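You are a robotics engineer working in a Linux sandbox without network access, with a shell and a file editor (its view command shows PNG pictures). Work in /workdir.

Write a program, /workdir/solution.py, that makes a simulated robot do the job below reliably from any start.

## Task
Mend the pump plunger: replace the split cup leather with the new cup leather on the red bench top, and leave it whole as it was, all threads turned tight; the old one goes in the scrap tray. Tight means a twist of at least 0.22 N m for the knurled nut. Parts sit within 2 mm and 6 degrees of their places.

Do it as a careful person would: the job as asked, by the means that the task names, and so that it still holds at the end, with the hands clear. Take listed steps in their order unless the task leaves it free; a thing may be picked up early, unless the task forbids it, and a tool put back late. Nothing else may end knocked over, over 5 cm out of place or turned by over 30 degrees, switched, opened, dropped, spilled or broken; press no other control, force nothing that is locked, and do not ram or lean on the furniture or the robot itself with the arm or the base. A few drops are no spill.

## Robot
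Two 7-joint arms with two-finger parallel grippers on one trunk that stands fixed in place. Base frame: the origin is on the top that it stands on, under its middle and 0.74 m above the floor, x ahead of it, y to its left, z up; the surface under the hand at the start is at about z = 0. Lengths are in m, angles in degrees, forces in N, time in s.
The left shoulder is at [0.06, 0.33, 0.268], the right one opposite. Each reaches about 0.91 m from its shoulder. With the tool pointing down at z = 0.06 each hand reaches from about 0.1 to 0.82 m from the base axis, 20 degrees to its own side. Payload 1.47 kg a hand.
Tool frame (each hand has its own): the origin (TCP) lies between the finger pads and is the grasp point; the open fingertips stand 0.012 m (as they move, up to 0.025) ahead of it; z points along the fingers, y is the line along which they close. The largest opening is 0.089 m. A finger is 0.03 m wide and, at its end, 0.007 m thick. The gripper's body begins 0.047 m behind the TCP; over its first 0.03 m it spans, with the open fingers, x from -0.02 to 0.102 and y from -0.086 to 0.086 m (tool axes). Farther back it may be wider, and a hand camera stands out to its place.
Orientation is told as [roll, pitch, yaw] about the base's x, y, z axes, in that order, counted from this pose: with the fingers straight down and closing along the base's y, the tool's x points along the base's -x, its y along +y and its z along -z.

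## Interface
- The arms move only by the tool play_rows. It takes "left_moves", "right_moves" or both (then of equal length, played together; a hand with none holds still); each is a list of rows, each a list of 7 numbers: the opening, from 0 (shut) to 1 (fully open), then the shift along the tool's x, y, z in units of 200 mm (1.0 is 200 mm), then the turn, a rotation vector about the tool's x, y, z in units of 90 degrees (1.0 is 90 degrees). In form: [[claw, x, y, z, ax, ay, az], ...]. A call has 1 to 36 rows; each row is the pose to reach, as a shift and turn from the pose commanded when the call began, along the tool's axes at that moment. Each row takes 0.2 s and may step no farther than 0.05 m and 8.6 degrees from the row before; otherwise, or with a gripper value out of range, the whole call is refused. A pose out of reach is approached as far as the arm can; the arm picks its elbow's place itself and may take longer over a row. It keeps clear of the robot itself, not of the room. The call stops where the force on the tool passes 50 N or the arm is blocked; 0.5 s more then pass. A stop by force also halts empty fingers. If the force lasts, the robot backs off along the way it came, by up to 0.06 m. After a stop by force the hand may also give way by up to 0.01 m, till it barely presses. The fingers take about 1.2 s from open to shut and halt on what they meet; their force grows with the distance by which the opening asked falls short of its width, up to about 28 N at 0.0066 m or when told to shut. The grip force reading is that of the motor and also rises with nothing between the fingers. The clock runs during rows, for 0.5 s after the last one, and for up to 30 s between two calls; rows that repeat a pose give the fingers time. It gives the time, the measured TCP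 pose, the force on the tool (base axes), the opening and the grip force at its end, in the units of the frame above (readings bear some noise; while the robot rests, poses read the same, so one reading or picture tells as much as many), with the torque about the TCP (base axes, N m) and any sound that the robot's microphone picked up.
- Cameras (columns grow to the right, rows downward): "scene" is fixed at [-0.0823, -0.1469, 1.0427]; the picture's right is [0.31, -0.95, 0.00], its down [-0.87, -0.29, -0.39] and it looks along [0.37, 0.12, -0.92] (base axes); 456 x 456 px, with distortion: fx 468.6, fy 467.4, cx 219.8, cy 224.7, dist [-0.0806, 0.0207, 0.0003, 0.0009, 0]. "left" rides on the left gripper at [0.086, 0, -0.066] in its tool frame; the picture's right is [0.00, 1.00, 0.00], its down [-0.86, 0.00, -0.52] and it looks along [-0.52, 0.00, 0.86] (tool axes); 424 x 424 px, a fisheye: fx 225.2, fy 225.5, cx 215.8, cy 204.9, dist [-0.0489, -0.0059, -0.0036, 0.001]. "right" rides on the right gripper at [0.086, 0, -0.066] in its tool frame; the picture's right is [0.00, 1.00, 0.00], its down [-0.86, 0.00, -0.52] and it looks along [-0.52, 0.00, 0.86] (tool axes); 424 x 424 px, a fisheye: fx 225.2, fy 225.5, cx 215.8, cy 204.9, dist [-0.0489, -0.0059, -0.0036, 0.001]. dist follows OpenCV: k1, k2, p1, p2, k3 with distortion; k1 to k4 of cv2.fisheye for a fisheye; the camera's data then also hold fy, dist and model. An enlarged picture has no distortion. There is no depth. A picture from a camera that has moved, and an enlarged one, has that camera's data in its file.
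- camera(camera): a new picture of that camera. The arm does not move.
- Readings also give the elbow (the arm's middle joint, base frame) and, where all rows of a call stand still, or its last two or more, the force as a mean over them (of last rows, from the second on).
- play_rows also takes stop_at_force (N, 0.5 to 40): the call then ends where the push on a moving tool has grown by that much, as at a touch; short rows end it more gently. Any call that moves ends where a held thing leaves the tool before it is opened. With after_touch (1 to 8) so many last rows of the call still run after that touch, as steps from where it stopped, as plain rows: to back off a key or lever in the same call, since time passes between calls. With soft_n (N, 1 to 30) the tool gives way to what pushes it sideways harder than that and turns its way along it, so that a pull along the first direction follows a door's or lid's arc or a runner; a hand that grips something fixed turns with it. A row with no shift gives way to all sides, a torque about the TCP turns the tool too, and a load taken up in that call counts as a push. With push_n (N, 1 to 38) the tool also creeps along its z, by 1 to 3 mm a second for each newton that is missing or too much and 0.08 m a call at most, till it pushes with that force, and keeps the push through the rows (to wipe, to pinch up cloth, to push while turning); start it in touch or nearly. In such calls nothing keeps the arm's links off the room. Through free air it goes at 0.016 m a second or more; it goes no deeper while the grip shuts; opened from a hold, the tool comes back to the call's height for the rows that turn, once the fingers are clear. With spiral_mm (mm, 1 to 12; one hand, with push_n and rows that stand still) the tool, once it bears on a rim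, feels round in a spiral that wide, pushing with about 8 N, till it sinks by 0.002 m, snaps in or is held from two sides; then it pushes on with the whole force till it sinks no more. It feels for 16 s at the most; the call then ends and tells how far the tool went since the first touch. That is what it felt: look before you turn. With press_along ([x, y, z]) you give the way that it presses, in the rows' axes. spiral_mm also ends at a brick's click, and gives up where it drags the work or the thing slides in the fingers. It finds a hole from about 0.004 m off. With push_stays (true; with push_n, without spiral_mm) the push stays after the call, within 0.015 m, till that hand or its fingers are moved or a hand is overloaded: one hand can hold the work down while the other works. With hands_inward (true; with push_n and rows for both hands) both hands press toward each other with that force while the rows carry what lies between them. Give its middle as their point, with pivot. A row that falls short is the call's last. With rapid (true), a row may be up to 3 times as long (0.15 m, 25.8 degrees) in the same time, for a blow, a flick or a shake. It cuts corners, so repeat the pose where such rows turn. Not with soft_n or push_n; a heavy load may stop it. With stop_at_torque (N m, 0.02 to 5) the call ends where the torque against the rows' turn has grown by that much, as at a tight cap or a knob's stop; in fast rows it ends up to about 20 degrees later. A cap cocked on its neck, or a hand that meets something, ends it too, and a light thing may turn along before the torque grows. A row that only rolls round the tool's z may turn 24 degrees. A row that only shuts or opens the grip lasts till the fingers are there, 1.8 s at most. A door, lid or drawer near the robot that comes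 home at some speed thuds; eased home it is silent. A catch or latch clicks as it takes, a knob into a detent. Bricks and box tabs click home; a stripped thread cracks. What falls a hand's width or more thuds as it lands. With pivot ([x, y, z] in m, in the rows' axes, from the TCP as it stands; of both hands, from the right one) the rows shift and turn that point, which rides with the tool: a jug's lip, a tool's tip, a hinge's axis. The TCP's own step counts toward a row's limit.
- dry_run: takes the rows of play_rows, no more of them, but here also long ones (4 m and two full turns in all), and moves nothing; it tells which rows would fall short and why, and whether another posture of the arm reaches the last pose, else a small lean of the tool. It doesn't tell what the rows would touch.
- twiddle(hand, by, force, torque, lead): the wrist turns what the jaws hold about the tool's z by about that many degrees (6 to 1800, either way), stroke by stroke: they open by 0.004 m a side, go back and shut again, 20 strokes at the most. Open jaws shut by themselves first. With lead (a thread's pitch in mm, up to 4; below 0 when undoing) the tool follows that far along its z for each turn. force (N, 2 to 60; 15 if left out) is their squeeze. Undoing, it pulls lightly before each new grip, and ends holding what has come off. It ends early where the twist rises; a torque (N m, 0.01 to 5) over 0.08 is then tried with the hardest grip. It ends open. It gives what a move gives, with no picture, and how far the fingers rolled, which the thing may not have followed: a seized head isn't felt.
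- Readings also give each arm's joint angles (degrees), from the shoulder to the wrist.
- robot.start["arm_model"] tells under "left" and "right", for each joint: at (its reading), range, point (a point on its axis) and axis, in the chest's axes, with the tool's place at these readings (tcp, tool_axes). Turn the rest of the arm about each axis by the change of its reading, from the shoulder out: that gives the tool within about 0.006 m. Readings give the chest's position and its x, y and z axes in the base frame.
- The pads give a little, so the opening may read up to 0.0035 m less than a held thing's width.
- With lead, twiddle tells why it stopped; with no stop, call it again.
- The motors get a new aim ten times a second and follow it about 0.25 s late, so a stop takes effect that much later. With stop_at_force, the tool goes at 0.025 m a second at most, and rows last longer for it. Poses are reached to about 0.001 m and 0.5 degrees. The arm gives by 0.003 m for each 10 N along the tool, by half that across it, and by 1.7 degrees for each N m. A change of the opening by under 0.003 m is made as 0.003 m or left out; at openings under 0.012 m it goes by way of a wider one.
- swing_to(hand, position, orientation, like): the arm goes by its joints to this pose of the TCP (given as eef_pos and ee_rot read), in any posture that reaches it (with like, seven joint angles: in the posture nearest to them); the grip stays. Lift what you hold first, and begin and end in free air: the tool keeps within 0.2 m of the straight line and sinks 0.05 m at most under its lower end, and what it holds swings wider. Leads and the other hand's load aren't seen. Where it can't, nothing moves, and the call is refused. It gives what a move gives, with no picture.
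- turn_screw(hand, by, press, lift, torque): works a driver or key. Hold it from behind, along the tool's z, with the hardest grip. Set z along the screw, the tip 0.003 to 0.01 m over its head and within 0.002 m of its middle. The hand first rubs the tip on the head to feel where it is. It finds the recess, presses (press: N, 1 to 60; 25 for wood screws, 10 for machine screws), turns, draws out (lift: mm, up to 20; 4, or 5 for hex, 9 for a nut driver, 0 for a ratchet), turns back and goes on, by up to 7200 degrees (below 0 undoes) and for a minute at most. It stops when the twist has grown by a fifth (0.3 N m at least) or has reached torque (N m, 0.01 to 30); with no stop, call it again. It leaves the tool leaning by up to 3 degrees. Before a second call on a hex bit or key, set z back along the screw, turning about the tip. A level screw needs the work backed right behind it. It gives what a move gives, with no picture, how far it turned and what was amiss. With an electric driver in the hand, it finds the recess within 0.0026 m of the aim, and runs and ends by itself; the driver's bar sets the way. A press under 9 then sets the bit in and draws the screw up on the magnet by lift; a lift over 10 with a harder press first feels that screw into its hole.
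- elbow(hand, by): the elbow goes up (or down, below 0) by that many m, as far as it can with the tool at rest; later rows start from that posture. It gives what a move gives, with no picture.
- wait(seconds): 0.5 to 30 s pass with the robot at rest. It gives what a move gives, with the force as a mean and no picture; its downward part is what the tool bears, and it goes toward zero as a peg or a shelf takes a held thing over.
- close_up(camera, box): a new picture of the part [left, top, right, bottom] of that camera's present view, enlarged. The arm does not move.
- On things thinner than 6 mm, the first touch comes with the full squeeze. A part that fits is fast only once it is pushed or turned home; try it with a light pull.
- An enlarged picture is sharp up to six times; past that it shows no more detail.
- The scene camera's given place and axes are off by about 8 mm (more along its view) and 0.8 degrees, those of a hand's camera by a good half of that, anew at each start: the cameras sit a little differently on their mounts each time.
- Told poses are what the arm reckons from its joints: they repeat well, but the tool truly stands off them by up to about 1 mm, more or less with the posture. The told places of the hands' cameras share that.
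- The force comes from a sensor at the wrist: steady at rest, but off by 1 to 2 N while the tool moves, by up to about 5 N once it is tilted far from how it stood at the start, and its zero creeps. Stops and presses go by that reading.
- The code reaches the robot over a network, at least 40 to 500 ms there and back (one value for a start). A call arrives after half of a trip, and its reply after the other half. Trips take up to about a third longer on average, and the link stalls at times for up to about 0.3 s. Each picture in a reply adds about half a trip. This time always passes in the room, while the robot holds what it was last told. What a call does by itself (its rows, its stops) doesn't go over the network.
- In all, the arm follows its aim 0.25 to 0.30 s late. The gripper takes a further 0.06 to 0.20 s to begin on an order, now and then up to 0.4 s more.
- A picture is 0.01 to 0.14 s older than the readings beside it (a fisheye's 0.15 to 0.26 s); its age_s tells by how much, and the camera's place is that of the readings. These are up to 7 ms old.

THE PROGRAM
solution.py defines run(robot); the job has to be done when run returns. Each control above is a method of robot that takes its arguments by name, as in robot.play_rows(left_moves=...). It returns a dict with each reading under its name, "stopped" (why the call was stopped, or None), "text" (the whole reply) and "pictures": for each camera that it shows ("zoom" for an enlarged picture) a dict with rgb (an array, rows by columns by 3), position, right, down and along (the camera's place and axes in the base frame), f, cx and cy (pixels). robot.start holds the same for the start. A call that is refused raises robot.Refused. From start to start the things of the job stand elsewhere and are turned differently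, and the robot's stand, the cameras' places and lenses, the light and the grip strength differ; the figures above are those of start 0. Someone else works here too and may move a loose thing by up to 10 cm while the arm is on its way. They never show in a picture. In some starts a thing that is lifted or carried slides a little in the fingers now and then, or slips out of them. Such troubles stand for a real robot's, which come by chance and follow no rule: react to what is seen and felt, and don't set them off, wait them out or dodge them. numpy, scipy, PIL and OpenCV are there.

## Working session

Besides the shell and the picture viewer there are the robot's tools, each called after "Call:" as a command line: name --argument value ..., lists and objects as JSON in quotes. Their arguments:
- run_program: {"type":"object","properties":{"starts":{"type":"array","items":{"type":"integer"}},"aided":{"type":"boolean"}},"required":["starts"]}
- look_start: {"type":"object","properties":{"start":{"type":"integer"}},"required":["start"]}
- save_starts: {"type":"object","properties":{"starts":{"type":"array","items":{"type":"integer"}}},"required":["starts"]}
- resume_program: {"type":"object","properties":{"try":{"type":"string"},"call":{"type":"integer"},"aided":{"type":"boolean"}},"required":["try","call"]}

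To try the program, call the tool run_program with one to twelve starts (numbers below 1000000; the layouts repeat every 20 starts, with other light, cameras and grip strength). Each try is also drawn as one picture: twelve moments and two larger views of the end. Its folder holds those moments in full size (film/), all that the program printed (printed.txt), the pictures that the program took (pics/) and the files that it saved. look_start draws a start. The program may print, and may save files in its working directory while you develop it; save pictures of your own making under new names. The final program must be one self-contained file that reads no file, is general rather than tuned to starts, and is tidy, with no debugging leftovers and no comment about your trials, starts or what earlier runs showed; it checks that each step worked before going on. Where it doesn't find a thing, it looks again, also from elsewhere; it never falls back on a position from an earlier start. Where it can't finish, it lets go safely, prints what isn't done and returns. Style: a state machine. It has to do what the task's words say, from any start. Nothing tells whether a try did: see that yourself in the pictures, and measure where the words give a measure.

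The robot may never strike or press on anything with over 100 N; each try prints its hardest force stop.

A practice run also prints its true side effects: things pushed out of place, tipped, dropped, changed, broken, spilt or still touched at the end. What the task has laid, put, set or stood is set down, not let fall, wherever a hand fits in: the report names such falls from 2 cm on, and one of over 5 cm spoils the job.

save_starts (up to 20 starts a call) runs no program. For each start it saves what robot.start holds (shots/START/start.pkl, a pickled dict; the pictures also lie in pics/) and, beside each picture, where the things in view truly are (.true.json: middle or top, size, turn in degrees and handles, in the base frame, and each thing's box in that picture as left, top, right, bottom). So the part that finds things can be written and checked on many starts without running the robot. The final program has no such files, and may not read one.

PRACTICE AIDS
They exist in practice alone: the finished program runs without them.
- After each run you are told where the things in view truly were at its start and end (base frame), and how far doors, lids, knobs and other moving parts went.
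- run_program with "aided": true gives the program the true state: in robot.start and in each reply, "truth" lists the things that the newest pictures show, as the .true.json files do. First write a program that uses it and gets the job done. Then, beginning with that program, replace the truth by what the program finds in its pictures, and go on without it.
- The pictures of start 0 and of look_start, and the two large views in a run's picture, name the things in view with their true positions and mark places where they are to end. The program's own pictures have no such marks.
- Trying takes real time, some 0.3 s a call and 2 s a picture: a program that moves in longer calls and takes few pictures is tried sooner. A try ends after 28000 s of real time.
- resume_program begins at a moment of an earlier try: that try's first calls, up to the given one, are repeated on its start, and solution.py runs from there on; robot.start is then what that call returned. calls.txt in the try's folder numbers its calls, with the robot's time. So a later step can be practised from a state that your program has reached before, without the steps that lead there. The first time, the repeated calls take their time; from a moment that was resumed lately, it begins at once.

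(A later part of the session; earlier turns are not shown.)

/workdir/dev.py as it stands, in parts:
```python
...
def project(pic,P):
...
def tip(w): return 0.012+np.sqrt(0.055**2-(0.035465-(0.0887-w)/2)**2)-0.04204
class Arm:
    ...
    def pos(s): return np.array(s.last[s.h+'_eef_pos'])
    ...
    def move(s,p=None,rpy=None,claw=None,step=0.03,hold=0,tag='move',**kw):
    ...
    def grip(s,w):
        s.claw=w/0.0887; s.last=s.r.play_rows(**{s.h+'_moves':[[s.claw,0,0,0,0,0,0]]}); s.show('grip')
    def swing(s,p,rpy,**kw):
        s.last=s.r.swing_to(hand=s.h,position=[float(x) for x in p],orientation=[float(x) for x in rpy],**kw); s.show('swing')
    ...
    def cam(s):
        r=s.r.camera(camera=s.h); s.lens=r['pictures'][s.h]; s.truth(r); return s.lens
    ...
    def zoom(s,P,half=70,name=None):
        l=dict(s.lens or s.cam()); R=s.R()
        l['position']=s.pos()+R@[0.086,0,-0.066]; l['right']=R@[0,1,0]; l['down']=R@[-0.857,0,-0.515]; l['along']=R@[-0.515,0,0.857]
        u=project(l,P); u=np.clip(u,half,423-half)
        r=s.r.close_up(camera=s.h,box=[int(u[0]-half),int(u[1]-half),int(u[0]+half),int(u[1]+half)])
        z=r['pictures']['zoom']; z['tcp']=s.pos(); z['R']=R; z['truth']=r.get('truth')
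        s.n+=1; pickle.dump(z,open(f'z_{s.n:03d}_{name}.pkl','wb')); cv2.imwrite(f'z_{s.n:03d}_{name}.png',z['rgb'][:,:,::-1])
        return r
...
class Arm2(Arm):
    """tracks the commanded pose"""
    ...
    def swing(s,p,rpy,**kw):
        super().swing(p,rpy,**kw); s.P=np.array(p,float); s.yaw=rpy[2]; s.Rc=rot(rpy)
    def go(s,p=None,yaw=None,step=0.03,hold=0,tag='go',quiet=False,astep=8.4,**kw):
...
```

View /workdir/tmp/a.png

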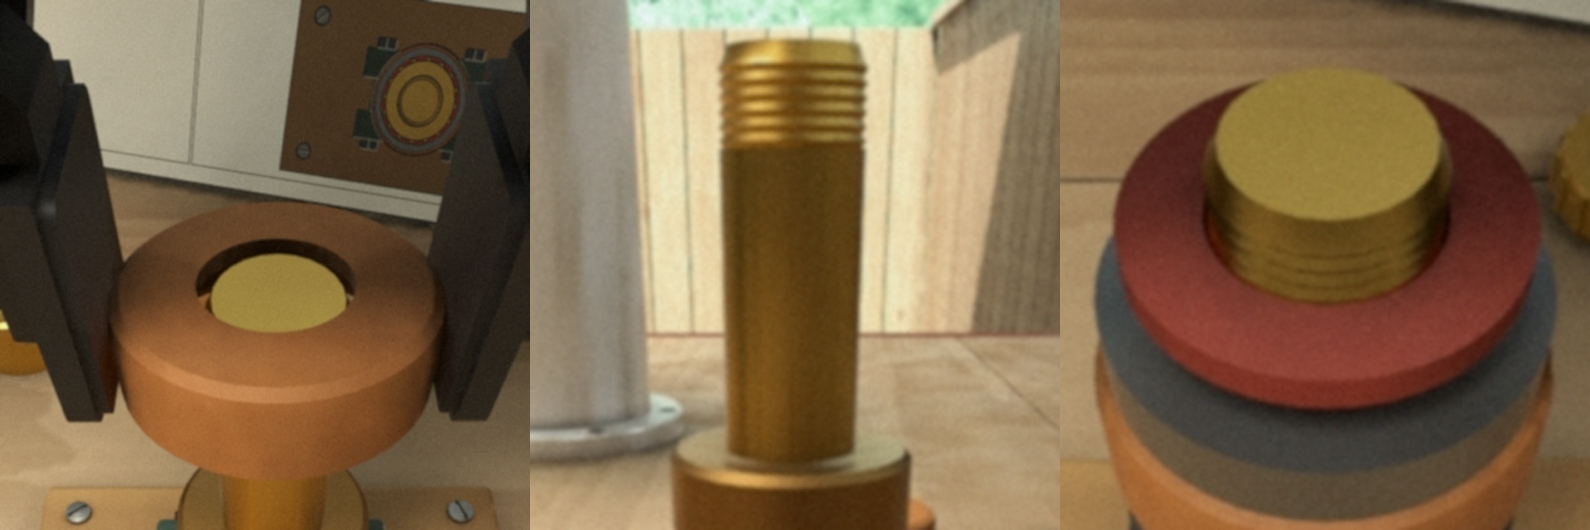

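```bash
cd /workdir; cat > solution.py <<'EOF'
import sys; sys.path.insert(0,'/workdir')
from dev import *
def run(robot):
    A=Arm2(robot,'right'); L=Arm2(robot,'left'); A.truth=lambda r:None; A.show=L.show=lambda t:None
    L.swing([0.25,0.5,0.42],[0,0,0]); A.swing([0.2,0.0,0.3],[0,0,0]); 
    def where():
        t=[t for t in A.last['truth'] if t['name']=='cup leather' and np.hypot(t['centre'][0]-0.17,t['centre'][1])>0.02]
        return (np.array(t[0]['centre']),t[0]['tilt']) if t else (None,None)
    A.cam()
    w=0.054; z=0.002+tip(w); prev=np.array([0.193,0.142])
    spots=[(0.29,0.05),(0.29,-0.1),(0.22,0.14)]
    for k in range(10):
        A.go([*prev,0.2]); A.grip(0.08); p,t=where()
        if p is None: print('lost'); A.cam(); return
        if np.linalg.norm(p[:2]-prev)>0.003 or t: print(k,'moved',prev,p,t,A.last['time']); A.cam()
        if t: return
        A.go([*p[:2],0.2]); A.go([*p[:2],z+0.03]); q,t=where()
        if np.linalg.norm(p-q)>0.003: print(k,'moved late',p,q,t,A.last['time']); prev=q[:2]; A.go([*p[:2],0.2]); continue
        A.go([*p[:2],z],stop_at_force=5); A.grip(0); off0=where()[0]-A.pos()
        s=spots[k%3]; lost=False
        for tgt in ([*p[:2],0.06],[*p[:2],0.19],[*s,0.19],[*s,z+0.02]):
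            r=A.go(tgt); q,t=where()
            off=q-A.pos()
            if r['stopped'] or np.linalg.norm(off-off0)>0.0016 or t>1:
                print(k,'going to',np.round(tgt,3),'at',A.pos(),'slid',np.round((off-off0)*1000),'tilt',t,'gap',r['right_finger_gap'],str(r['stopped'])[:70],[x for x in r['text'].split('\n') if 'sound' in x or 'heard' in x]); off0=off
            if r['stopped'] or r['right_finger_gap']<0.04: lost=True; break
        if lost:
            A.last=robot.wait(seconds=2); print('  lies',where()); prev=where()[0][:2]; A.go([*A.P[:2],0.2]); continue
        A.go([*s,z-0.005],stop_at_force=4); A.grip(0.075); A.go([*s,0.2]); prev=where()[0][:2]
EOF
```

```text
(no output)
```

Call:
run_program --starts '[23,43,63,83,103,123,143,163,183,203,223,243]' --aided true

```text
start 23: the program ran to its end; ended at 199 s after 105 calls; force stops 4, the hardest at 50 N; side effects: none; picture: runs/010_start23/film.png
truly, at the start (base frame, m): cup leather middle [0.193, 0.142, 0.008], turned -172.0 degrees; brass spacer middle [0.17, 0.0, 0.085], turned -90.0 degrees; cup leather middle [0.17, 0.0, 0.094], turned -90.0 degrees; iron follower middle [0.17, 0.0, 0.109], turned -90.0 degrees; fibre washer middle [0.17, 0.0, 0.119], turned -90.0 degrees; knurled nut middle [0.17, 0.0, 0.129], turned -90.0 degrees; split cup leather middle [0.17, 0.0, 0.064], turned -90.0 degrees; plunger scrap top [0.18, -0.2, 0.004], turned -90.0 degrees; plunger leaflet middle [0.49, 0.012, 0.133], turned -105.0 degrees; scrap tray middle [0.18, -0.2, 0.014], turned -90.0 degrees
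truly, at the end (base frame, m): cup leather middle [0.245, 0.052, 0.008], turned -168.0 degrees; brass spacer middle [0.17, 0.0, 0.085], turned -90.0 degrees; cup leather middle [0.17, 0.0, 0.094], turned -90.0 degrees; iron follower middle [0.17, 0.0, 0.109], turned -90.0 degrees; fibre washer middle [0.17, 0.0, 0.119], turned -90.0 degrees; knurled nut middle [0.17, 0.0, 0.129], turned -84.0 degrees; split cup leather middle [0.17, 0.0, 0.064], turned -90.0 degrees; plunger scrap top [0.18, -0.2, 0.004], turned -90.0 degrees; plunger leaflet middle [0.49, 0.012, 0.133], turned -105.0 degrees; scrap tray middle [0.18, -0.2, 0.014], turned -90.0 degrees
0 going to [0.193 0.142 0.06 ] at [0.1974 0.0572 0.1406] slid [ 1. -7.  8.] tilt 0 gap 0.0 None []
  lies (array([0.193, 0.142, 0.008]), 0)
  lies (array([0.193, 0.142, 0.008]), 0)
2 going to [0.193 0.142 0.06 ] at [0.2008 0.0655 0.1472] slid [0. 0. 0.] tilt 0 gap 0.0 stopped in row 1 (right hand): the arm was blocked (arm near the other []
  lies (array([0.193, 0.142, 0.008]), 0)
3 going to [0.29  0.05  0.044] at [0.2906 0.0512 0.0228] slid [-0. -0.  2.] tilt 0 gap 0.0533 stopped in row 3 (right hand): the force on the tool passed its limit  []
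  lies (array([0.291, 0.051, 0.008]), 0)
4 moved [0.291 0.051] [0.298 0.051 0.008] 0 83.8
6 going to [0.245 0.052 0.06 ] at [ 0.2703 -0.0349  0.0596] slid [  0.  -0. -14.] tilt 0 gap 0.0 None []
  lies (array([0.245, 0.052, 0.008]), 0)
7 going to [0.245 0.052 0.06 ] at [ 0.2705 -0.0352  0.0601] slid [ -0.   0. -15.] tilt 0 gap 0.0 None []
  lies (array([0.245, 0.052, 0.008]), 0)
8 going to [0.245 0.052 0.06 ] at [ 0.2706 -0.0353  0.0601] slid [ -1.   0. -15.] tilt 0 gap 0.0 None []
  lies (array([0.245, 0.052, 0.008]), 0)
9 going to [0.245 0.052 0.06 ] at [ 0.2697 -0.0349  0.0601] slid [  1.   0. -15.] tilt 0 gap 0.0 None []
  lies (array([0.245, 0.052, 0.008]), 0)

start 43: the program ran to its end; ended at 153 s after 99 calls; force stops 8, the hardest at 62 N; side effects: plunger new is still touched; picture: runs/010_start43/film.png
truly, at the start (base frame, m): cup leather middle [0.193, 0.142, 0.008], turned -172.0 degrees; brass spacer middle [0.17, 0.0, 0.085], turned -90.0 degrees; cup leather middle [0.17, 0.0, 0.094], turned -90.0 degrees; iron follower middle [0.17, 0.0, 0.109], turned -90.0 degrees; fibre washer middle [0.17, 0.0, 0.119], turned -90.0 degrees; knurled nut middle [0.17, 0.0, 0.129], turned -90.0 degrees; split cup leather middle [0.17, 0.0, 0.064], turned -90.0 degrees; plunger scrap top [0.18, -0.2, 0.004], turned -90.0 degrees; plunger leaflet middle [0.49, 0.012, 0.133], turned -105.0 degrees; scrap tray middle [0.18, -0.2, 0.014], turned -90.0 degrees
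truly, at the end (base frame, m): cup leather middle [0.289, 0.047, 0.184], turned -169.0 degrees; brass spacer middle [0.17, 0.0, 0.085], turned -90.0 degrees; cup leather middle [0.17, 0.0, 0.094], turned -90.0 degrees; iron follower middle [0.17, -0.001, 0.11], turned -91.0 degrees; fibre washer middle [0.169, 0.0, 0.119], turned -93.0 degrees; knurled nut middle [0.17, 0.0, 0.129], turned -29.0 degrees; split cup leather middle [0.17, 0.0, 0.064], turned -90.0 degrees; plunger scrap top [0.18, -0.2, 0.004], turned -90.0 degrees; plunger leaflet middle [0.49, 0.012, 0.133], turned -105.0 degrees; scrap tray middle [0.18, -0.2, 0.014], turned -90.0 degrees
0 going to [0.193 0.142 0.06 ] at [0.1968 0.0544 0.1415] slid [ 0. -5.  5.] tilt 0 gap 0.0 None []
  lies (array([0.193, 0.142, 0.008]), 0)
1 going to [0.193 0.142 0.06 ] at [0.1966 0.0451 0.1567] slid [2. 0. 2.] tilt 0 gap 0.0 None []
  lies (array([0.193, 0.142, 0.008]), 0)
2 going to [0.193 0.142 0.06 ] at [0.1958 0.0513 0.1507] slid [0. 0. 0.] tilt 0 gap 0.0 stopped in row 1 (left hand): the arm was blocked (arm near the other  []
  lies (array([0.193, 0.142, 0.008]), 0)
3 going to [0.193 0.142 0.06 ] at [0.1956 0.0618 0.1402] slid [ 1. -9.  8.] tilt 0 gap 0.0 None []
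  lies (array([0.193, 0.142, 0.008]), 0)
  lies (array([0.193, 0.142, 0.008]), 0)
5 going to [0.193 0.142 0.06 ] at [0.1987 0.066  0.1388] slid [ 1.  2. -6.] tilt 0 gap 0.0 None []
  lies (array([0.193, 0.142, 0.008]), 0)
6 going to [0.193 0.142 0.06 ] at [0.1982 0.0681 0.1589] slid [  0.  -0. -16.] tilt 0 gap 0.0 None []
  lies (array([0.193, 0.142, 0.008]), 0)
7 going to [0.193 0.142 0.06 ] at [0.2001 0.0684 0.1385] slid [0. 0. 0.] tilt 0 gap 0.0 stopped in row 1 (left hand): the arm was blocked (arm near the other  []
  lies (array([0.193, 0.142, 0.008]), 0)
8 going to [0.22  0.14  0.044] at [0.2206 0.1437 0.0236] slid [1. 0. 2.] tilt 0 gap 0.0532 stopped in row 4 (right hand): the force on the tool passed its limit  []
  lies (array([0.222, 0.144, 0.008]), 0)
9 going to [0.29  0.05  0.044] at [0.2895 0.0487 0.0237] slid [0. 0. 0.] tilt 0 gap 0.0528 stopped in row 3 (right hand): the force on the tool passed its limit  []
  lies (array([0.288, 0.048, 0.008]), 0)

start 63: the program ran to its end; ended at 112 s after 83 calls; force stops 9, the hardest at 59 N; side effects: plunger washer is still touched; picture: runs/010_start63/film.png
truly, at the start (base frame, m): cup leather middle [0.193, 0.142, 0.008], turned -172.0 degrees; brass spacer middle [0.17, 0.0, 0.085], turned -90.0 degrees; cup leather middle [0.17, 0.0, 0.094], turned -90.0 degrees; iron follower middle [0.17, 0.0, 0.109], turned -90.0 degrees; fibre washer middle [0.17, 0.0, 0.119], turned -90.0 degrees; knurled nut middle [0.17, 0.0, 0.129], turned -90.0 degrees; split cup leather middle [0.17, 0.0, 0.064], turned -90.0 degrees; plunger scrap top [0.18, -0.2, 0.004], turned -90.0 degrees; plunger leaflet middle [0.49, 0.012, 0.133], turned -105.0 degrees; scrap tray middle [0.18, -0.2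, 0.014], turned -90.0 degrees
truly, at the end (base frame, m): cup leather middle [0.185, 0.129, 0.027], turned -104.0 degrees; brass spacer middle [0.17, 0.0, 0.085], turned -90.0 degrees; cup leather middle [0.17, 0.0, 0.094], turned -90.0 degrees; iron follower middle [0.17, 0.0, 0.109], turned -90.0 degrees; fibre washer middle [0.17, 0.0, 0.119], turned -90.0 degrees; knurled nut middle [0.17, 0.0, 0.129], turned -84.0 degrees; split cup leather middle [0.17, 0.0, 0.064], turned -90.0 degrees; plunger scrap top [0.18, -0.2, 0.004], turned -90.0 degrees; plunger leaflet middle [0.49, 0.012, 0.133], turned -105.0 degrees; scrap tray middle [0.18, -0.2, 0.014], turned -90.0 degrees
0 going to [0.193 0.142 0.06 ] at [0.1974 0.056  0.1396] slid [ 1. -6.  6.] tilt 0 gap 0.0 None []
  lies (array([0.193, 0.142, 0.008]), 0)
  lies (array([0.193, 0.142, 0.008]), 0)
  lies (array([0.193, 0.142, 0.008]), 0)
3 going to [0.193 0.142 0.06 ] at [0.2032 0.0516 0.1363] slid [ 2.  0. -0.] tilt 0 gap 0.0 stopped in row 2 (right hand): the arm was blocked (arm near the other []
  lies (array([0.193, 0.142, 0.008]), 0)
4 going to [0.193 0.142 0.06 ] at [0.203  0.0615 0.1249] slid [ 1. -6.  5.] tilt 0 gap 0.0 None []
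  lies (array([0.193, 0.142, 0.008]), 0)
5 going to [0.193 0.142 0.06 ] at [0.2053 0.0527 0.1272] slid [ 2. -0.  1.] tilt 0 gap 0.0 None []
  lies (array([0.193, 0.142, 0.008]), 0)
6 going to [0.193 0.142 0.06 ] at [0.2114 0.0537 0.1245] slid [ -2. -19.   5.] tilt 0 gap 0.0197 stopped in row 2 (left hand): the arm was blocked (upper arm on the ot []
  lies (array([0.193, 0.142, 0.008]), 0)
7 going to [0.193 0.142 0.06 ] at [0.2083 0.0665 0.1165] slid [ 1. -6.  4.] tilt 0 gap 0.0 None []
  lies (array([0.193, 0.142, 0.008]), 0)
8 moved late [0.193 0.142 0.008] [0.188 0.126 0.027] 90 108.6
9 moved [0.188 0.126] [0.185 0.129 0.027] 90 111.5

start 83: the program ran to its end; ended at 175 s after 96 calls; force stops 6, the hardest at 64 N; side effects: none; picture: runs/010_start83/film.png
truly, at the start (base frame, m): cup leather middle [0.193, 0.142, 0.008], turned -172.0 degrees; brass spacer middle [0.17, 0.0, 0.085], turned -90.0 degrees; cup leather middle [0.17, 0.0, 0.094], turned -90.0 degrees; iron follower middle [0.17, 0.0, 0.109], turned -90.0 degrees; fibre washer middle [0.17, 0.0, 0.119], turned -90.0 degrees; knurled nut middle [0.17, 0.0, 0.129], turned -90.0 degrees; split cup leather middle [0.17, 0.0, 0.064], turned -90.0 degrees; plunger scrap top [0.18, -0.2, 0.004], turned -90.0 degrees; plunger leaflet middle [0.49, 0.012, 0.133], turned -105.0 degrees; scrap tray middle [0.18, -0.2, 0.014], turned -90.0 degrees
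truly, at the end (base frame, m): cup leather middle [0.237, 0.064, 0.016], turned -169.0 degrees; brass spacer middle [0.17, 0.0, 0.085], turned -88.0 degrees; cup leather middle [0.17, 0.0, 0.094], turned -87.0 degrees; iron follower middle [0.17, -0.001, 0.11], turned -88.0 degrees; fibre washer middle [0.169, 0.0, 0.119], turned -94.0 degrees; knurled nut middle [0.17, 0.0, 0.129], turned -15.0 degrees; split cup leather middle [0.17, 0.0, 0.064], turned -89.0 degrees; plunger scrap top [0.18, -0.2, 0.004], turned -90.0 degrees; plunger leaflet middle [0.49, 0.012, 0.133], turned -105.0 degrees; scrap tray middle [0.18, -0.2, 0.014], turned -90.0 degrees
0 going to [0.193 0.142 0.06 ] at [0.1968 0.0547 0.1402] slid [ 1. -6.  6.] tilt 0 gap 0.0 None []
  lies (array([0.193, 0.142, 0.008]), 0)
1 going to [0.193 0.142 0.06 ] at [0.1974 0.0435 0.1571] slid [ 1. -1.  0.] tilt 0 gap 0.0 None []
  lies (array([0.193, 0.142, 0.008]), 0)
2 going to [0.193 0.142 0.06 ] at [0.2001 0.0375 0.1539] slid [-1. -8.  7.] tilt 0 gap 0.0 stopped in row 2 (left hand): the arm was blocked (arm near the other  []
  lies (array([0.193, 0.142, 0.008]), 0)
3 going to [0.193 0.142 0.06 ] at [0.1976 0.0658 0.1385] slid [ 1. -9.  8.] tilt 0 gap 0.0 None []
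  lies (array([0.193, 0.142, 0.008]), 0)
  lies (array([0.193, 0.142, 0.008]), 0)
5 going to [0.193 0.142 0.06 ] at [0.1994 0.0695 0.1108] slid [  2. -22.  19.] tilt 0 gap 0.0 None []
  lies (array([0.193, 0.142, 0.008]), 0)
6 going to [0.29  0.05  0.044] at [0.2905 0.0516 0.0229] slid [ 0. -0.  2.] tilt 0 gap 0.053 stopped in row 3 (right hand): the force on the tool passed its limit  []
  lies (array([0.29 , 0.051, 0.008]), 0)
7 going to [ 0.29 -0.1   0.19] at [ 0.2898 -0.0996  0.1896] slid [ -28.   41. -166.] tilt 0 gap 0.0152 stopped in row 6 (right hand): the held thing left the tool; the comma ['heard: thud']
  lies (array([ 0.261, -0.058,  0.008]), 0)
9 moved [0.237 0.064] [0.237 0.064 0.016] 17 174.1

start 103: the program ran to its end; ended at 135 s after 95 calls; force stops 9, the hardest at 85 N; side effects: none; picture: runs/010_start103/film.png
truly, at the start (base frame, m): cup leather middle [0.193, 0.142, 0.008], turned -172.0 degrees; brass spacer middle [0.17, 0.0, 0.085], turned -90.0 degrees; cup leather middle [0.17, 0.0, 0.094], turned -90.0 degrees; iron follower middle [0.17, 0.0, 0.109], turned -90.0 degrees; fibre washer middle [0.17, 0.0, 0.119], turned -90.0 degrees; knurled nut middle [0.17, 0.0, 0.129], turned -90.0 degrees; split cup leather middle [0.17, 0.0, 0.064], turned -90.0 degrees; plunger scrap top [0.18, -0.2, 0.004], turned -90.0 degrees; plunger leaflet middle [0.49, 0.012, 0.133], turned -105.0 degrees; scrap tray middle [0.18, -0.2, 0.014], turned -90.0 degrees
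truly, at the end (base frame, m): cup leather middle [0.245, 0.003, 0.008], turned -169.0 degrees; brass spacer middle [0.17, 0.0, 0.085], turned -90.0 degrees; cup leather middle [0.17, 0.0, 0.094], turned -90.0 degrees; iron follower middle [0.17, -0.001, 0.11], turned -90.0 degrees; fibre washer middle [0.169, 0.0, 0.119], turned -90.0 degrees; knurled nut middle [0.17, 0.0, 0.129], turned -29.0 degrees; split cup leather middle [0.17, 0.0, 0.064], turned -90.0 degrees; plunger scrap top [0.18, -0.2, 0.004], turned -90.0 degrees; plunger leaflet middle [0.49, 0.012, 0.133], turned -105.0 degrees; scrap tray middle [0.18, -0.2, 0.014], turned -90.0 degrees
0 going to [0.193 0.142 0.06 ] at [0.1971 0.0585 0.1392] slid [ 1. -8.  8.] tilt 0 gap 0.0 None []
  lies (array([0.193, 0.142, 0.008]), 0)
  lies (array([0.193, 0.142, 0.008]), 0)
  lies (array([0.193, 0.142, 0.008]), 0)
3 going to [0.193 0.142 0.06 ] at [0.2    0.0687 0.1285] slid [  5. -19.  24.] tilt 0 gap 0.0 None []
  lies (array([0.193, 0.142, 0.008]), 0)
4 going to [ 0.29 -0.1   0.19] at [0.2424 0.0019 0.0703] slid [ 1. -1.  0.] tilt 2 gap 0.0532 stopped in row 8 (right hand): the force on the tool passed its limit  []
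  lies (array([0.244, 0.002, 0.053]), 2)
5 going to [0.245 0.003 0.06 ] at [0.2428 0.0059 0.0673] slid [ 2. -1.  3.] tilt 0 gap 0.0 None []
  lies (array([0.245, 0.003, 0.008]), 0)
6 going to [0.245 0.003 0.06 ] at [0.2434 0.0053 0.067 ] slid [ 2. -1.  3.] tilt 0 gap 0.0 None []
  lies (array([0.245, 0.003, 0.008]), 0)
7 going to [0.245 0.003 0.06 ] at [0.2426 0.0051 0.0664] slid [ 2. -1.  3.] tilt 0 gap 0.0 None []
  lies (array([0.245, 0.003, 0.008]), 0)
8 going to [0.245 0.003 0.06 ] at [0.2434 0.0051 0.0664] slid [ 2. -1.  3.] tilt 0 gap 0.0 None []
  lies (array([0.245, 0.003, 0.008]), 0)
  lies (array([0.245, 0.003, 0.008]), 0)

start 123: the program crashed; ended at 40 s after 30 calls; force stops 3, the hardest at 60 N; side effects: none; picture: runs/010_start123/film.png
truly, at the start (base frame, m): cup leather middle [0.193, 0.142, 0.008], turned -172.0 degrees; brass spacer middle [0.17, 0.0, 0.085], turned -90.0 degrees; cup leather middle [0.17, 0.0, 0.094], turned -90.0 degrees; iron follower middle [0.17, 0.0, 0.109], turned -90.0 degrees; fibre washer middle [0.17, 0.0, 0.119], turned -90.0 degrees; knurled nut middle [0.17, 0.0, 0.129], turned -90.0 degrees; split cup leather middle [0.17, 0.0, 0.064], turned -90.0 degrees; plunger scrap top [0.18, -0.2, 0.004], turned -90.0 degrees; plunger leaflet middle [0.49, 0.012, 0.133], turned -105.0 degrees; scrap tray middle [0.18, -0.2, 0.014], turned -90.0 degrees
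truly, at the end (base frame, m): cup leather middle [0.193, 0.142, 0.008], turned -172.0 degrees; brass spacer middle [0.17, 0.0, 0.085], turned -90.0 degrees; cup leather middle [0.17, 0.0, 0.094], turned -90.0 degrees; iron follower middle [0.17, 0.0, 0.11], turned -90.0 degrees; fibre washer middle [0.17, 0.0, 0.119], turned -90.0 degrees; knurled nut middle [0.17, 0.0, 0.129], turned -55.0 degrees; split cup leather middle [0.17, 0.0, 0.064], turned -90.0 degrees; plunger scrap top [0.18, -0.2, 0.004], turned -90.0 degrees; scrap tray middle [0.18, -0.2, 0.014], turned -90.0 degrees; plunger leaflet middle [0.49, 0.012, 0.133], turned -105.0 degrees
0 going to [0.193 0.142 0.06 ] at [0.197  0.0584 0.139 ] slid [ 1. -9. 10.] tilt 0 gap 0.0 None []
  lies (array([0.193, 0.142, 0.008]), 0)
  lies (array([0.193, 0.142, 0.008]), 0)
2 going to [0.193 0.142 0.06 ] at [0.1964 0.0289 0.1594] slid [-1.  1. -0.] tilt 0 gap 0.0 stopped in row 1 (right hand): the arm was blocked (hand on the other  []
  lies (array([0.193, 0.142, 0.008]), 0)
Traceback (most recent call last):
  File "solution.py", line 28, in run
    A.last=robot.wait(seconds=2); print('  lies',where()); prev=where()[0][:2]; A.go([*A.P[:2],0.2]); continue
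                                                                                ~~~~^^^^^^^^^^^^^^^^
  File "/workdir/dev.py", line 73, in go
    s.last=s.r.play_rows(**{s.h+'_moves':[[float(x) for x in r] for r in rows]},**kw)
           ~~~~~~~~~~~~~^^^^^^^^^^^^^^^^^^^^^^^^^^^^^^^^^^^^^^^^^^^^^^^^^^^^^^^^^^^^^
Refused: row 1 steps farther than a row can; nothing moved

start 143: the program ran to its end; ended at 195 s after 108 calls; force stops 9, the hardest at 57 N; side effects: none; picture: runs/010_start143/film.png
truly, at the start (base frame, m): cup leather middle [0.193, 0.142, 0.008], turned -172.0 degrees; brass spacer middle [0.17, 0.0, 0.085], turned -90.0 degrees; cup leather middle [0.17, 0.0, 0.094], turned -90.0 degrees; iron follower middle [0.17, 0.0, 0.109], turned -90.0 degrees; fibre washer middle [0.17, 0.0, 0.119], turned -90.0 degrees; knurled nut middle [0.17, 0.0, 0.129], turned -90.0 degrees; split cup leather middle [0.17, 0.0, 0.064], turned -90.0 degrees; plunger scrap top [0.18, -0.2, 0.004], turned -90.0 degrees; plunger leaflet middle [0.49, 0.012, 0.133], turned -105.0 degrees; scrap tray middle [0.18, -0.2, 0.014], turned -90.0 degrees
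truly, at the end (base frame, m): cup leather middle [0.246, 0.054, 0.008], turned -172.0 degrees; brass spacer middle [0.17, 0.0, 0.085], turned -90.0 degrees; cup leather middle [0.17, 0.0, 0.094], turned -90.0 degrees; iron follower middle [0.17, 0.0, 0.109], turned -90.0 degrees; fibre washer middle [0.17, 0.0, 0.119], turned -90.0 degrees; knurled nut middle [0.17, 0.0, 0.129], turned -86.0 degrees; split cup leather middle [0.17, 0.0, 0.064], turned -90.0 degrees; plunger scrap top [0.18, -0.2, 0.004], turned -90.0 degrees; plunger leaflet middle [0.49, 0.012, 0.133], turned -105.0 degrees; scrap tray middle [0.18, -0.2, 0.014], turned -90.0 degrees
0 going to [0.193 0.142 0.06 ] at [0.1978 0.0584 0.1383] slid [ 0. -9.  9.] tilt 0 gap 0.0 None []
  lies (array([0.193, 0.142, 0.008]), 0)
1 going to [0.193 0.142 0.06 ] at [0.1983 0.0552 0.1518] slid [3. 0. 4.] tilt 0 gap 0.0 None []
  lies (array([0.193, 0.142, 0.008]), 0)
2 going to [0.193 0.142 0.06 ] at [0.2034 0.0615 0.1564] slid [-0.  0. -9.] tilt 0 gap 0.0 None []
  lies (array([0.193, 0.142, 0.008]), 0)
3 going to [0.193 0.142 0.06 ] at [0.2073 0.065  0.1546] slid [ 1.  0. -9.] tilt 0 gap 0.0 None []
  lies (array([0.193, 0.142, 0.008]), 0)
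4 going to [0.193 0.142 0.06 ] at [0.1941 0.1389 0.0591] slid [ 16. -65. -18.] tilt 0 gap 0.0 None []
  lies (array([0.193, 0.142, 0.008]), 0)
5 going to [0.22  0.14  0.044] at [0.2206 0.139  0.0235] slid [0. 0. 0.] tilt 0 gap 0.0532 stopped in row 4 (right hand): the force on the tool passed its limit  []
  lies (array([0.221, 0.138, 0.008]), 0)
6 going to [0.29  0.05  0.044] at [0.2897 0.0481 0.0236] slid [-0. -1. -0.] tilt 0 gap 0.0528 stopped in row 3 (right hand): the force on the tool passed its limit  []
  lies (array([0.29 , 0.047, 0.008]), 0)
7 moved [0.29  0.047] [0.28  0.048 0.008] 0 128.9
9 going to [0.246 0.054 0.06 ] at [ 0.2638 -0.0054  0.0697] slid [  7. -25.   1.] tilt 0 gap 0.0 stopped in row 3 (right hand): the force on the tool passed its limit  []
  lies (array([0.246, 0.054, 0.008]), 0)

start 163: the program ran to its end; ended at 187 s after 105 calls; force stops 7, the hardest at 60 N; side effects: none; picture: runs/010_start163/film.png
truly, at the start (base frame, m): cup leather middle [0.193, 0.142, 0.008], turned -172.0 degrees; brass spacer middle [0.17, 0.0, 0.085], turned -90.0 degrees; cup leather middle [0.17, 0.0, 0.094], turned -90.0 degrees; iron follower middle [0.17, 0.0, 0.109], turned -90.0 degrees; fibre washer middle [0.17, 0.0, 0.119], turned -90.0 degrees; knurled nut middle [0.17, 0.0, 0.129], turned -90.0 degrees; split cup leather middle [0.17, 0.0, 0.064], turned -90.0 degrees; plunger scrap top [0.18, -0.2, 0.004], turned -90.0 degrees; plunger leaflet middle [0.49, 0.012, 0.133], turned -105.0 degrees; scrap tray middle [0.18, -0.2, 0.014], turned -90.0 degrees
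truly, at the end (base frame, m): cup leather middle [0.245, 0.053, 0.008], turned -171.0 degrees; brass spacer middle [0.17, 0.0, 0.085], turned -90.0 degrees; cup leather middle [0.17, 0.0, 0.094], turned -90.0 degrees; iron follower middle [0.17, 0.0, 0.109], turned -90.0 degrees; fibre washer middle [0.17, 0.0, 0.119], turned -90.0 degrees; knurled nut middle [0.17, 0.0, 0.129], turned -89.0 degrees; split cup leather middle [0.17, 0.0, 0.064], turned -90.0 degrees; plunger scrap top [0.18, -0.2, 0.004], turned -90.0 degrees; plunger leaflet middle [0.49, 0.012, 0.133], turned -105.0 degrees; scrap tray middle [0.18, -0.2, 0.014], turned -90.0 degrees
0 going to [0.193 0.142 0.06 ] at [0.1976 0.0589 0.1398] slid [ 1. -8.  7.] tilt 0 gap 0.0 None []
  lies (array([0.193, 0.142, 0.008]), 0)
1 going to [0.193 0.142 0.06 ] at [0.2017 0.0633 0.1456] slid [  0.  -0. -30.] tilt 0 gap 0.0 None []
  lies (array([0.193, 0.142, 0.008]), 0)
2 going to [0.193 0.142 0.06 ] at [0.2045 0.0668 0.1503] slid [ -0.   0. -11.] tilt 0 gap 0.0 None []
  lies (array([0.193, 0.142, 0.008]), 0)
3 going to [0.193 0.142 0.06 ] at [0.2099 0.0696 0.1484] slid [  0.   0. -12.] tilt 0 gap 0.0 None []
  lies (array([0.193, 0.142, 0.008]), 0)
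4 going to [0.193 0.142 0.06 ] at [0.2016 0.1105 0.0593] slid [  9. -39. -21.] tilt 0 gap 0.0 None []
  lies (array([0.194, 0.129, 0.008]), 0)
5 going to [0.194 0.129 0.06 ] at [0.198  0.1216 0.0571] slid [  5. -11. -18.] tilt 0 gap 0.0 None []
  lies (array([0.194, 0.136, 0.008]), 0)
6 going to [0.29  0.05  0.044] at [0.2896 0.0495 0.0227] slid [0. 1. 1.] tilt 0 gap 0.0531 stopped in row 3 (right hand): the force on the tool passed its limit  []
  lies (array([0.291, 0.05 , 0.008]), 0)
7 moved [0.291 0.05 ] [0.291 0.059 0.008] 0 124.4
8 going to [0.22 0.14 0.19] at [0.2454 0.0529 0.1898] slid [-1.  0.  7.] tilt 0 gap 0.0528 None []
9 going to [0.245 0.053 0.06 ] at [ 0.2707 -0.0347  0.0585] slid [  1.  -1. -12.] tilt 0 gap 0.0 None []
  lies (array([0.245, 0.053, 0.008]), 0)

start 183: the program crashed; ended at 113 s after 80 calls; force stops 8, the hardest at 56 N; side effects: plunger washer is still touched; plunger nut is still touched; pressed on the robot itself with the arm or base; picture: runs/010_start183/film.png
truly, at the start (base frame, m): cup leather middle [0.193, 0.142, 0.008], turned -172.0 degrees; brass spacer middle [0.17, 0.0, 0.085], turned -90.0 degrees; cup leather middle [0.17, 0.0, 0.094], turned -90.0 degrees; iron follower middle [0.17, 0.0, 0.109], turned -90.0 degrees; fibre washer middle [0.17, 0.0, 0.119], turned -90.0 degrees; knurled nut middle [0.17, 0.0, 0.129], turned -90.0 degrees; split cup leather middle [0.17, 0.0, 0.064], turned -90.0 degrees; plunger scrap top [0.18, -0.2, 0.004], turned -90.0 degrees; plunger leaflet middle [0.49, 0.012, 0.133], turned -105.0 degrees; scrap tray middle [0.18, -0.2, 0.014], turned -90.0 degrees
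truly, at the end (base frame, m): cup leather middle [0.193, 0.142, 0.008], turned -172.0 degrees; brass spacer middle [0.17, 0.0, 0.085], turned -90.0 degrees; cup leather middle [0.17, 0.0, 0.094], turned -90.0 degrees; iron follower middle [0.17, 0.0, 0.109], turned -90.0 degrees; fibre washer middle [0.17, 0.0, 0.119], turned -90.0 degrees; knurled nut middle [0.17, 0.0, 0.129], turned -78.0 degrees; split cup leather middle [0.17, 0.0, 0.064], turned -90.0 degrees; plunger scrap top [0.18, -0.2, 0.004], turned -90.0 degrees; scrap tray middle [0.18, -0.2, 0.014], turned -90.0 degrees; plunger leaflet middle [0.49, 0.012, 0.133], turned -105.0 degrees
0 going to [0.193 0.142 0.06 ] at [0.1966 0.0584 0.1387] slid [ 1. -9.  9.] tilt 0 gap 0.0 None []
  lies (array([0.193, 0.142, 0.008]), 0)
  lies (array([0.193, 0.142, 0.008]), 0)
2 going to [0.193 0.142 0.06 ] at [0.1989 0.0561 0.1514] slid [ 1. -2.  2.] tilt 0 gap 0.0 None []
  lies (array([0.193, 0.142, 0.008]), 0)
  lies (array([0.193, 0.142, 0.008]), 0)
4 going to [0.193 0.142 0.06 ] at [0.1997 0.06   0.1397] slid [0. 0. 0.] tilt 0 gap 0.0 stopped in row 1 (right hand): the arm was blocked (hand on the other  []
  lies (array([0.193, 0.142, 0.008]), 0)
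5 going to [0.193 0.142 0.06 ] at [0.2007 0.0637 0.1454] slid [ -1.   0. -18.] tilt 0 gap 0.0 None []
  lies (array([0.193, 0.142, 0.008]), 0)
6 going to [0.193 0.142 0.06 ] at [0.201  0.0606 0.1234] slid [2. 1. 2.] tilt 0 gap 0.0 None []
  lies (array([0.193, 0.142, 0.008]), 0)
  lies (array([0.193, 0.142, 0.008]), 0)
Traceback (most recent call last):
  File "solution.py", line 19, in run
    A.go([*p[:2],z],stop_at_force=5); A.grip(0); off0=where()[0]-A.pos()
    ~~~~^^^^^^^^^^^^^^^^^^^^^^^^^^^^
  File "/workdir/dev.py", line 73, in go
    s.last=s.r.play_rows(**{s.h+'_moves':[[float(x) for x in r] for r in rows]},**kw)
           ~~~~~~~~~~~~~^^^^^^^^^^^^^^^^^^^^^^^^^^^^^^^^^^^^^^^^^^^^^^^^^^^^^^^^^^^^^
Refused: row 1 steps farther than a row can; nothing moved

start 203: the program ran to its end; ended at 166 s after 101 calls; force stops 6, the hardest at 110 N; side effects: none; picture: runs/010_start203/film.png
truly, at the start (base frame, m): cup leather middle [0.193, 0.142, 0.008], turned -172.0 degrees; brass spacer middle [0.17, 0.0, 0.085], turned -90.0 degrees; cup leather middle [0.17, 0.0, 0.094], turned -90.0 degrees; iron follower middle [0.17, 0.0, 0.109], turned -90.0 degrees; fibre washer middle [0.17, 0.0, 0.119], turned -90.0 degrees; knurled nut middle [0.17, 0.0, 0.129], turned -90.0 degrees; split cup leather middle [0.17, 0.0, 0.064], turned -90.0 degrees; plunger scrap top [0.18, -0.2, 0.004], turned -90.0 degrees; plunger leaflet middle [0.49, 0.012, 0.133], turned -105.0 degrees; scrap tray middle [0.18, -0.2, 0.014], turned -90.0 degrees
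truly, at the end (base frame, m): cup leather middle [0.29, 0.05, 0.008], turned -168.0 degrees; brass spacer middle [0.17, 0.0, 0.085], turned -91.0 degrees; cup leather middle [0.169, 0.0, 0.094], turned -92.0 degrees; iron follower middle [0.169, 0.0, 0.109], turned -92.0 degrees; fibre washer middle [0.169, 0.0, 0.119], turned -92.0 degrees; knurled nut middle [0.17, 0.0, 0.129], turned -77.0 degrees; split cup leather middle [0.17, 0.0, 0.064], turned -91.0 degrees; plunger scrap top [0.18, -0.2, 0.004], turned -90.0 degrees; plunger leaflet middle [0.49, 0.012, 0.133], turned -105.0 degrees; scrap tray middle [0.18, -0.2, 0.014], turned -90.0 degrees
0 going to [0.193 0.142 0.06 ] at [0.1976 0.0594 0.1391] slid [ 1. -9.  9.] tilt 0 gap 0.0 None []
  lies (array([0.193, 0.142, 0.008]), 0)
1 going to [0.193 0.142 0.06 ] at [0.1967 0.0498 0.1561] slid [-1. -5.  2.] tilt 0 gap 0.0 None []
  lies (array([0.193, 0.142, 0.008]), 0)
2 going to [0.193 0.142 0.06 ] at [0.1998 0.0578 0.148 ] slid [ 1. -4.  2.] tilt 0 gap 0.0 None []
  lies (array([0.193, 0.142, 0.008]), 0)
  lies (array([0.193, 0.142, 0.008]), 0)
4 going to [0.193 0.142 0.06 ] at [0.2056 0.067  0.1572] slid [ 0.  1. -8.] tilt 0 gap 0.0 None []
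  lies (array([0.193, 0.142, 0.008]), 0)
5 going to [0.193 0.142 0.06 ] at [0.1929 0.1419 0.0578] slid [ 13. -73. -14.] tilt 0 gap 0.0 None []
  lies (array([0.193, 0.142, 0.008]), 0)
6 going to [0.29  0.05  0.044] at [0.2904 0.0512 0.0225] slid [-1.  0.  0.] tilt 0 gap 0.0533 stopped in row 4 (right hand): the force on the tool passed its limit  []
  lies (array([0.29 , 0.05 , 0.008]), 0)
8 moved late [ 0.29  -0.1    0.008] [ 0.276 -0.149  0.008] 0 140.9
9 moved [ 0.276 -0.149] [ 0.273 -0.162  0.008] 0 145.1

start 223: the program ran to its end; ended at 164 s after 100 calls; force stops 5, the hardest at 50 N; side effects: none; picture: runs/010_start223/film.png
truly, at the start (base frame, m): cup leather middle [0.193, 0.142, 0.008], turned -172.0 degrees; brass spacer middle [0.17, 0.0, 0.085], turned -90.0 degrees; cup leather middle [0.17, 0.0, 0.094], turned -90.0 degrees; iron follower middle [0.17, 0.0, 0.109], turned -90.0 degrees; fibre washer middle [0.17, 0.0, 0.119], turned -90.0 degrees; knurled nut middle [0.17, 0.0, 0.129], turned -90.0 degrees; split cup leather middle [0.17, 0.0, 0.064], turned -90.0 degrees; plunger scrap top [0.18, -0.2, 0.004], turned -90.0 degrees; plunger leaflet middle [0.49, 0.012, 0.133], turned -105.0 degrees; scrap tray middle [0.18, -0.2, 0.014], turned -90.0 degrees
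truly, at the end (base frame, m): cup leather middle [0.249, 0.054, 0.008], turned -169.0 degrees; cup leather middle [0.17, 0.0, 0.094], turned -90.0 degrees; iron follower middle [0.17, 0.0, 0.109], turned -90.0 degrees; fibre washer middle [0.17, 0.0, 0.119], turned -90.0 degrees; knurled nut middle [0.17, 0.0, 0.129], turned -88.0 degrees; split cup leather middle [0.17, 0.0, 0.064], turned -90.0 degrees; plunger scrap top [0.18, -0.2, 0.004], turned -90.0 degrees; plunger leaflet middle [0.49, 0.012, 0.133], turned -105.0 degrees; scrap tray middle [0.18, -0.2, 0.014], turned -90.0 degrees
0 going to [0.193 0.142 0.06 ] at [0.197  0.059  0.1392] slid [ 1. -8.  7.] tilt 0 gap 0.0 None []
  lies (array([0.193, 0.142, 0.008]), 0)
  lies (array([0.193, 0.142, 0.008]), 0)
2 going to [0.193 0.142 0.06 ] at [0.2008 0.0645 0.153 ] slid [ 0.  0. -9.] tilt 0 gap 0.0 None []
  lies (array([0.193, 0.142, 0.008]), 0)
3 going to [0.193 0.142 0.06 ] at [0.1927 0.1421 0.0564] slid [  0.   0. -32.] tilt 0 gap 0.0 None []
  lies (array([0.291, 0.129, 0.008]), 0)
4 going to [ 0.29  -0.1    0.044] at [ 0.2896 -0.102   0.0224] slid [ 0. -0. -1.] tilt 0 gap 0.0532 stopped in row 5 (right hand): the force on the tool passed its limit  []
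  lies (array([ 0.29 , -0.102,  0.008]), 0)
5 going to [0.22  0.14  0.044] at [0.2439 0.0517 0.0429] slid [1. 0. 6.] tilt 1 gap 0.0528 None []
6 going to [0.249 0.054 0.06 ] at [ 0.2731 -0.0339  0.0602] slid [  0.  -0. -15.] tilt 0 gap 0.0 None []
  lies (array([0.249, 0.054, 0.008]), 0)
7 going to [0.249 0.054 0.06 ] at [ 0.2733 -0.0341  0.0603] slid [  0.   0. -15.] tilt 0 gap 0.0 None []
  lies (array([0.249, 0.054, 0.008]), 0)
8 going to [0.249 0.054 0.06 ] at [ 0.2736 -0.0334  0.0602] slid [  0.  -0. -16.] tilt 0 gap 0.0 None []
  lies (array([0.249, 0.054, 0.008]), 0)
9 going to [0.249 0.054 0.06 ] at [ 0.2737 -0.0335  0.0599] slid [  0.  -1. -15.] tilt 0 gap 0.0 None []
  lies (array([0.249, 0.054, 0.008]), 0)

start 243: the program ran to its end; ended at 133 s after 96 calls; force stops 7, the hardest at 63 N; side effects: none; picture: runs/010_start243/film.png
truly, at the start (base frame, m): cup leather middle [0.193, 0.142, 0.008], turned -172.0 degrees; brass spacer middle [0.17, 0.0, 0.085], turned -90.0 degrees; cup leather middle [0.17, 0.0, 0.094], turned -90.0 degrees; iron follower middle [0.17, 0.0, 0.109], turned -90.0 degrees; fibre washer middle [0.17, 0.0, 0.119], turned -90.0 degrees; knurled nut middle [0.17, 0.0, 0.129], turned -90.0 degrees; split cup leather middle [0.17, 0.0, 0.064], turned -90.0 degrees; plunger scrap top [0.18, -0.2, 0.004], turned -90.0 degrees; plunger leaflet middle [0.49, 0.012, 0.133], turned -105.0 degrees; scrap tray middle [0.18, -0.2, 0.014], turned -90.0 degrees
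truly, at the end (base frame, m): cup leather middle [0.252, 0.059, 0.008], turned -169.0 degrees; brass spacer middle [0.17, 0.0, 0.085], turned -90.0 degrees; cup leather middle [0.17, 0.0, 0.094], turned -90.0 degrees; iron follower middle [0.17, 0.0, 0.109], turned -90.0 degrees; fibre washer middle [0.17, 0.0, 0.119], turned -90.0 degrees; knurled nut middle [0.17, 0.0, 0.129], turned -89.0 degrees; split cup leather middle [0.17, 0.0, 0.064], turned -90.0 degrees; plunger scrap top [0.18, -0.2, 0.004], turned -90.0 degrees; plunger leaflet middle [0.49, 0.012, 0.133], turned -105.0 degrees; scrap tray middle [0.18, -0.2, 0.014], turned -90.0 degrees
0 going to [0.193 0.142 0.06 ] at [0.1977 0.0595 0.1386] slid [  0. -10.   9.] tilt 0 gap 0.0 None []
  lies (array([0.193, 0.142, 0.008]), 0)
1 going to [0.193 0.142 0.06 ] at [0.1997 0.0547 0.1352] slid [ 1. -2.  2.] tilt 0 gap 0.0 None []
  lies (array([0.193, 0.142, 0.008]), 0)
  lies (array([0.193, 0.142, 0.008]), 0)
  lies (array([0.193, 0.142, 0.008]), 0)
4 going to [0.193 0.142 0.06 ] at [0.205  0.0641 0.1415] slid [0. 0. 0.] tilt 0 gap 0.0 stopped in row 1 (right hand): the arm was blocked (hand on the other  []
  lies (array([0.193, 0.142, 0.008]), 0)
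5 going to [0.193 0.142 0.06 ] at [0.1957 0.1282 0.0593] slid [ 11. -63. -14.] tilt 0 gap 0.0 None []
  lies (array([0.193, 0.142, 0.008]), 0)
6 moved late [0.193 0.142 0.008] [0.194 0.139 0.008] 0 83.2
7 going to [ 0.29 -0.1   0.19] at [0.2427 0.0223 0.0637] slid [ 0. -1.  0.] tilt 3 gap 0.0532 stopped in row 7 (right hand): the force on the tool passed its limit  []
  lies (array([0.243, 0.022, 0.049]), 3)
8 moved [0.243 0.022] [ 0.274 -0.054  0.008] 0 102.6
9 going to [0.252 0.059 0.06 ] at [ 0.2699 -0.0157  0.0646] slid [ 1. -1.  2.] tilt 0 gap 0.0 None []
  lies (array([0.252, 0.059, 0.008]), 0)
```

```bash
cd /workdir; cat > col0.py <<'EOF'
import pickle, json, numpy as np, cv2
from dev import project
np.set_printoptions(precision=2,suppress=True,linewidth=200)
def samp(pic,P):
    u=project(pic,P).astype(np.float32)
    ok=(np.hypot(u[:,0]-212,u[:,1]-212)<225)&(u[:,1]>2)&(u[:,1]<230)&(u[:,0]>2)&(u[:,0]<420)
    if ok.mean()<0.6: return None
    return np.median(cv2.remap(pic['rgb'],u[ok,0][None],u[ok,1][None],cv2.INTER_LINEAR)[0].astype(float),0)
def ring(c,r,z): a=np.linspace(0,6.28,40); return np.stack([c[0]+r*np.cos(a),c[1]+r*np.sin(a),0*a+z],1)
def feat(c): l=np.log(c+1); return np.array([l[0]-l[1],l[1]-l[2],l.mean()])
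R={}
for s in range(20):
    d=pickle.load(open(f'shots/{s}/start.pkl','rb')); T={}
    for c in ('scene','left','right'):
        for t in json.load(open(f'shots/{s}/pics/000_{c}.true.json'))['things']:
            n=t['name']
            if n=='cup leather' and t['centre'][2]>0.05: continue
            T[n]=t
    for c in ('left','right'):
        pic=d['pictures'][c]; nut=T['knurled nut']['centre']
        w=samp(pic,np.vstack([ring(nut,r,0) for r in (0.1,0.13,0.16)]))
        if w is None: continue
        R.setdefault('wood',[]).append(feat(w))
        L=T['plunger leaflet']; 
        for n,P in (('leather',ring(T['cup leather']['centre'],0.019,0.016)),('nut',ring(nut,0.012,0.137)),('tray',ring(T['scrap tray']['centre'],0.02,0.004)),('leaflet',ring(L['centre'],0.03,0.1))):
            x=samp(pic,P)
            if x is not None: R.setdefault(n,[]).append(feat(x)-feat(w))
for n,v in R.items():
    v=np.array(v); print(n,len(v)); print(np.percentile(v,[0,10,50,90,100],axis=0).T)
EOF
python3 col0.py
```

```text
Traceback (most recent call last):
  File "/workdir/col0.py", line 25, in <module>
    for n,P in (('leather',ring(T['cup leather']['centre'],0.019,0.016)),('nut',ring(nut,0.012,0.137)),('tray',ring(T['scrap tray']['centre'],0.02,0.004)),('leaflet',ring(L['centre'],0.03,0.1))):
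                                                                                                                    ~^^^^^^^^^^^^^^
KeyError: 'scrap tray'
```

```bash
cd /workdir; sed -i "s/    for c in ('left','right'):\n        pic/XX/; s/^        pic=d\['pictures'\]\[c\]; nut/        if 'scrap tray' not in T or 'cup leather' not in T: print(s,'missing',list(T)); continue\n        pic=d['pictures'][c]; nut/" col0.py; python3 col0.py
```

```text
15 missing ['cup leather', 'brass spacer', 'iron follower', 'fibre washer', 'knurled nut', 'split cup leather', 'plunger scrap', 'plunger leaflet']
15 missing ['cup leather', 'brass spacer', 'iron follower', 'fibre washer', 'knurled nut', 'split cup leather', 'plunger scrap', 'plunger leaflet']
16 missing ['cup leather', 'brass spacer', 'iron follower', 'fibre washer', 'knurled nut', 'split cup leather', 'plunger scrap', 'plunger leaflet']
16 missing ['cup leather', 'brass spacer', 'iron follower', 'fibre washer', 'knurled nut', 'split cup leather', 'plunger scrap', 'plunger leaflet']
17 missing ['cup leather', 'brass spacer', 'iron follower', 'fibre washer', 'knurled nut', 'split cup leather', 'plunger scrap', 'plunger leaflet']
17 missing ['cup leather', 'brass spacer', 'iron follower', 'fibre washer', 'knurled nut', 'split cup leather', 'plunger scrap', 'plunger leaflet']
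wood 32
[[-0.01  0.16  0.19  0.23  0.24]
 [ 0.14  0.21  0.28  0.33  0.37]
 [ 4.16  4.5   4.73  4.9   5.04]]
nut 30
[[-0.05  0.    0.04  0.1   0.13]
 [ 0.09  0.31  0.47  0.69  0.84]
 [-0.82 -0.65 -0.09  0.15  0.47]]
tray 29
[[ 0.28  0.32  0.39  0.49  0.5 ]
 [-0.21 -0.16 -0.13 -0.11 -0.09]
 [-0.68 -0.62 -0.52 -0.39 -0.33]]
leaflet 15
[[-0.17 -0.15 -0.13 -0.11 -0.1 ]
 [-0.17 -0.17 -0.14 -0.11 -0.08]
 [-0.12  0.07  0.22  0.35  0.45]]
leather 28
[[ 0.08  0.11  0.18  0.23  0.24]
 [ 0.04  0.1   0.16  0.23  0.27]
 [-0.25 -0.22 -0.09  0.06  0.15]]
```

```bash
cd /workdir; cat > solution.py <<'EOF'
import sys; sys.path.insert(0,'/workdir')
from dev import *
def run(robot):
    A=Arm2(robot,'right'); A.truth=lambda r:None; A.show=lambda t:None
    def go(*a,**k):
        r=A.go(*a,**k)
        if r['stopped'] or 'out of reach' in r['text']: print(r['text'][-300:]); raise SystemExit
    A.move([0.17,-0.1,0.2],[0,0,90])
    A.swing([0.17,-0.05,0.25],[0,0,0]); A.grip(0.0887); A.cam()
    try:
      for name,xy,ztop,zs,yaws in [('rod',(0.17,0),0.13,(0.16,0.19),(0,-80,-160,-240)),('nut',(0.299,-0.079),0.016,(0.045,0.075),(0,-90,-180)),('washer',(0.299,-0.17),0.004,(0.035,0.065),(0,-90,-180)),('follower',(0.309,-0.26),0.015,(0.045,0.075),(-45,-110,-180)),('leather',(0.30,0.01),0.016,(0.05,0.075),(0,-90,-180)),('spacer',(0.299,0.10),0.026,(0.055,0.085),(0,-90,-180))]:
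        go([*A.P[:2],0.19]); go([*xy,0.19],yaws[0])
        for i,y in enumerate(yaws):
            z=zs[i%2]
            go([*xy,zs[1]]); go([*xy,zs[1]],y); go([*xy,z],hold=3); A.zoom([*xy,ztop-0.005],half=62 if name!='rod' else 45,name=name)
    except SystemExit: pass
EOF
```

```text
(no output)
```

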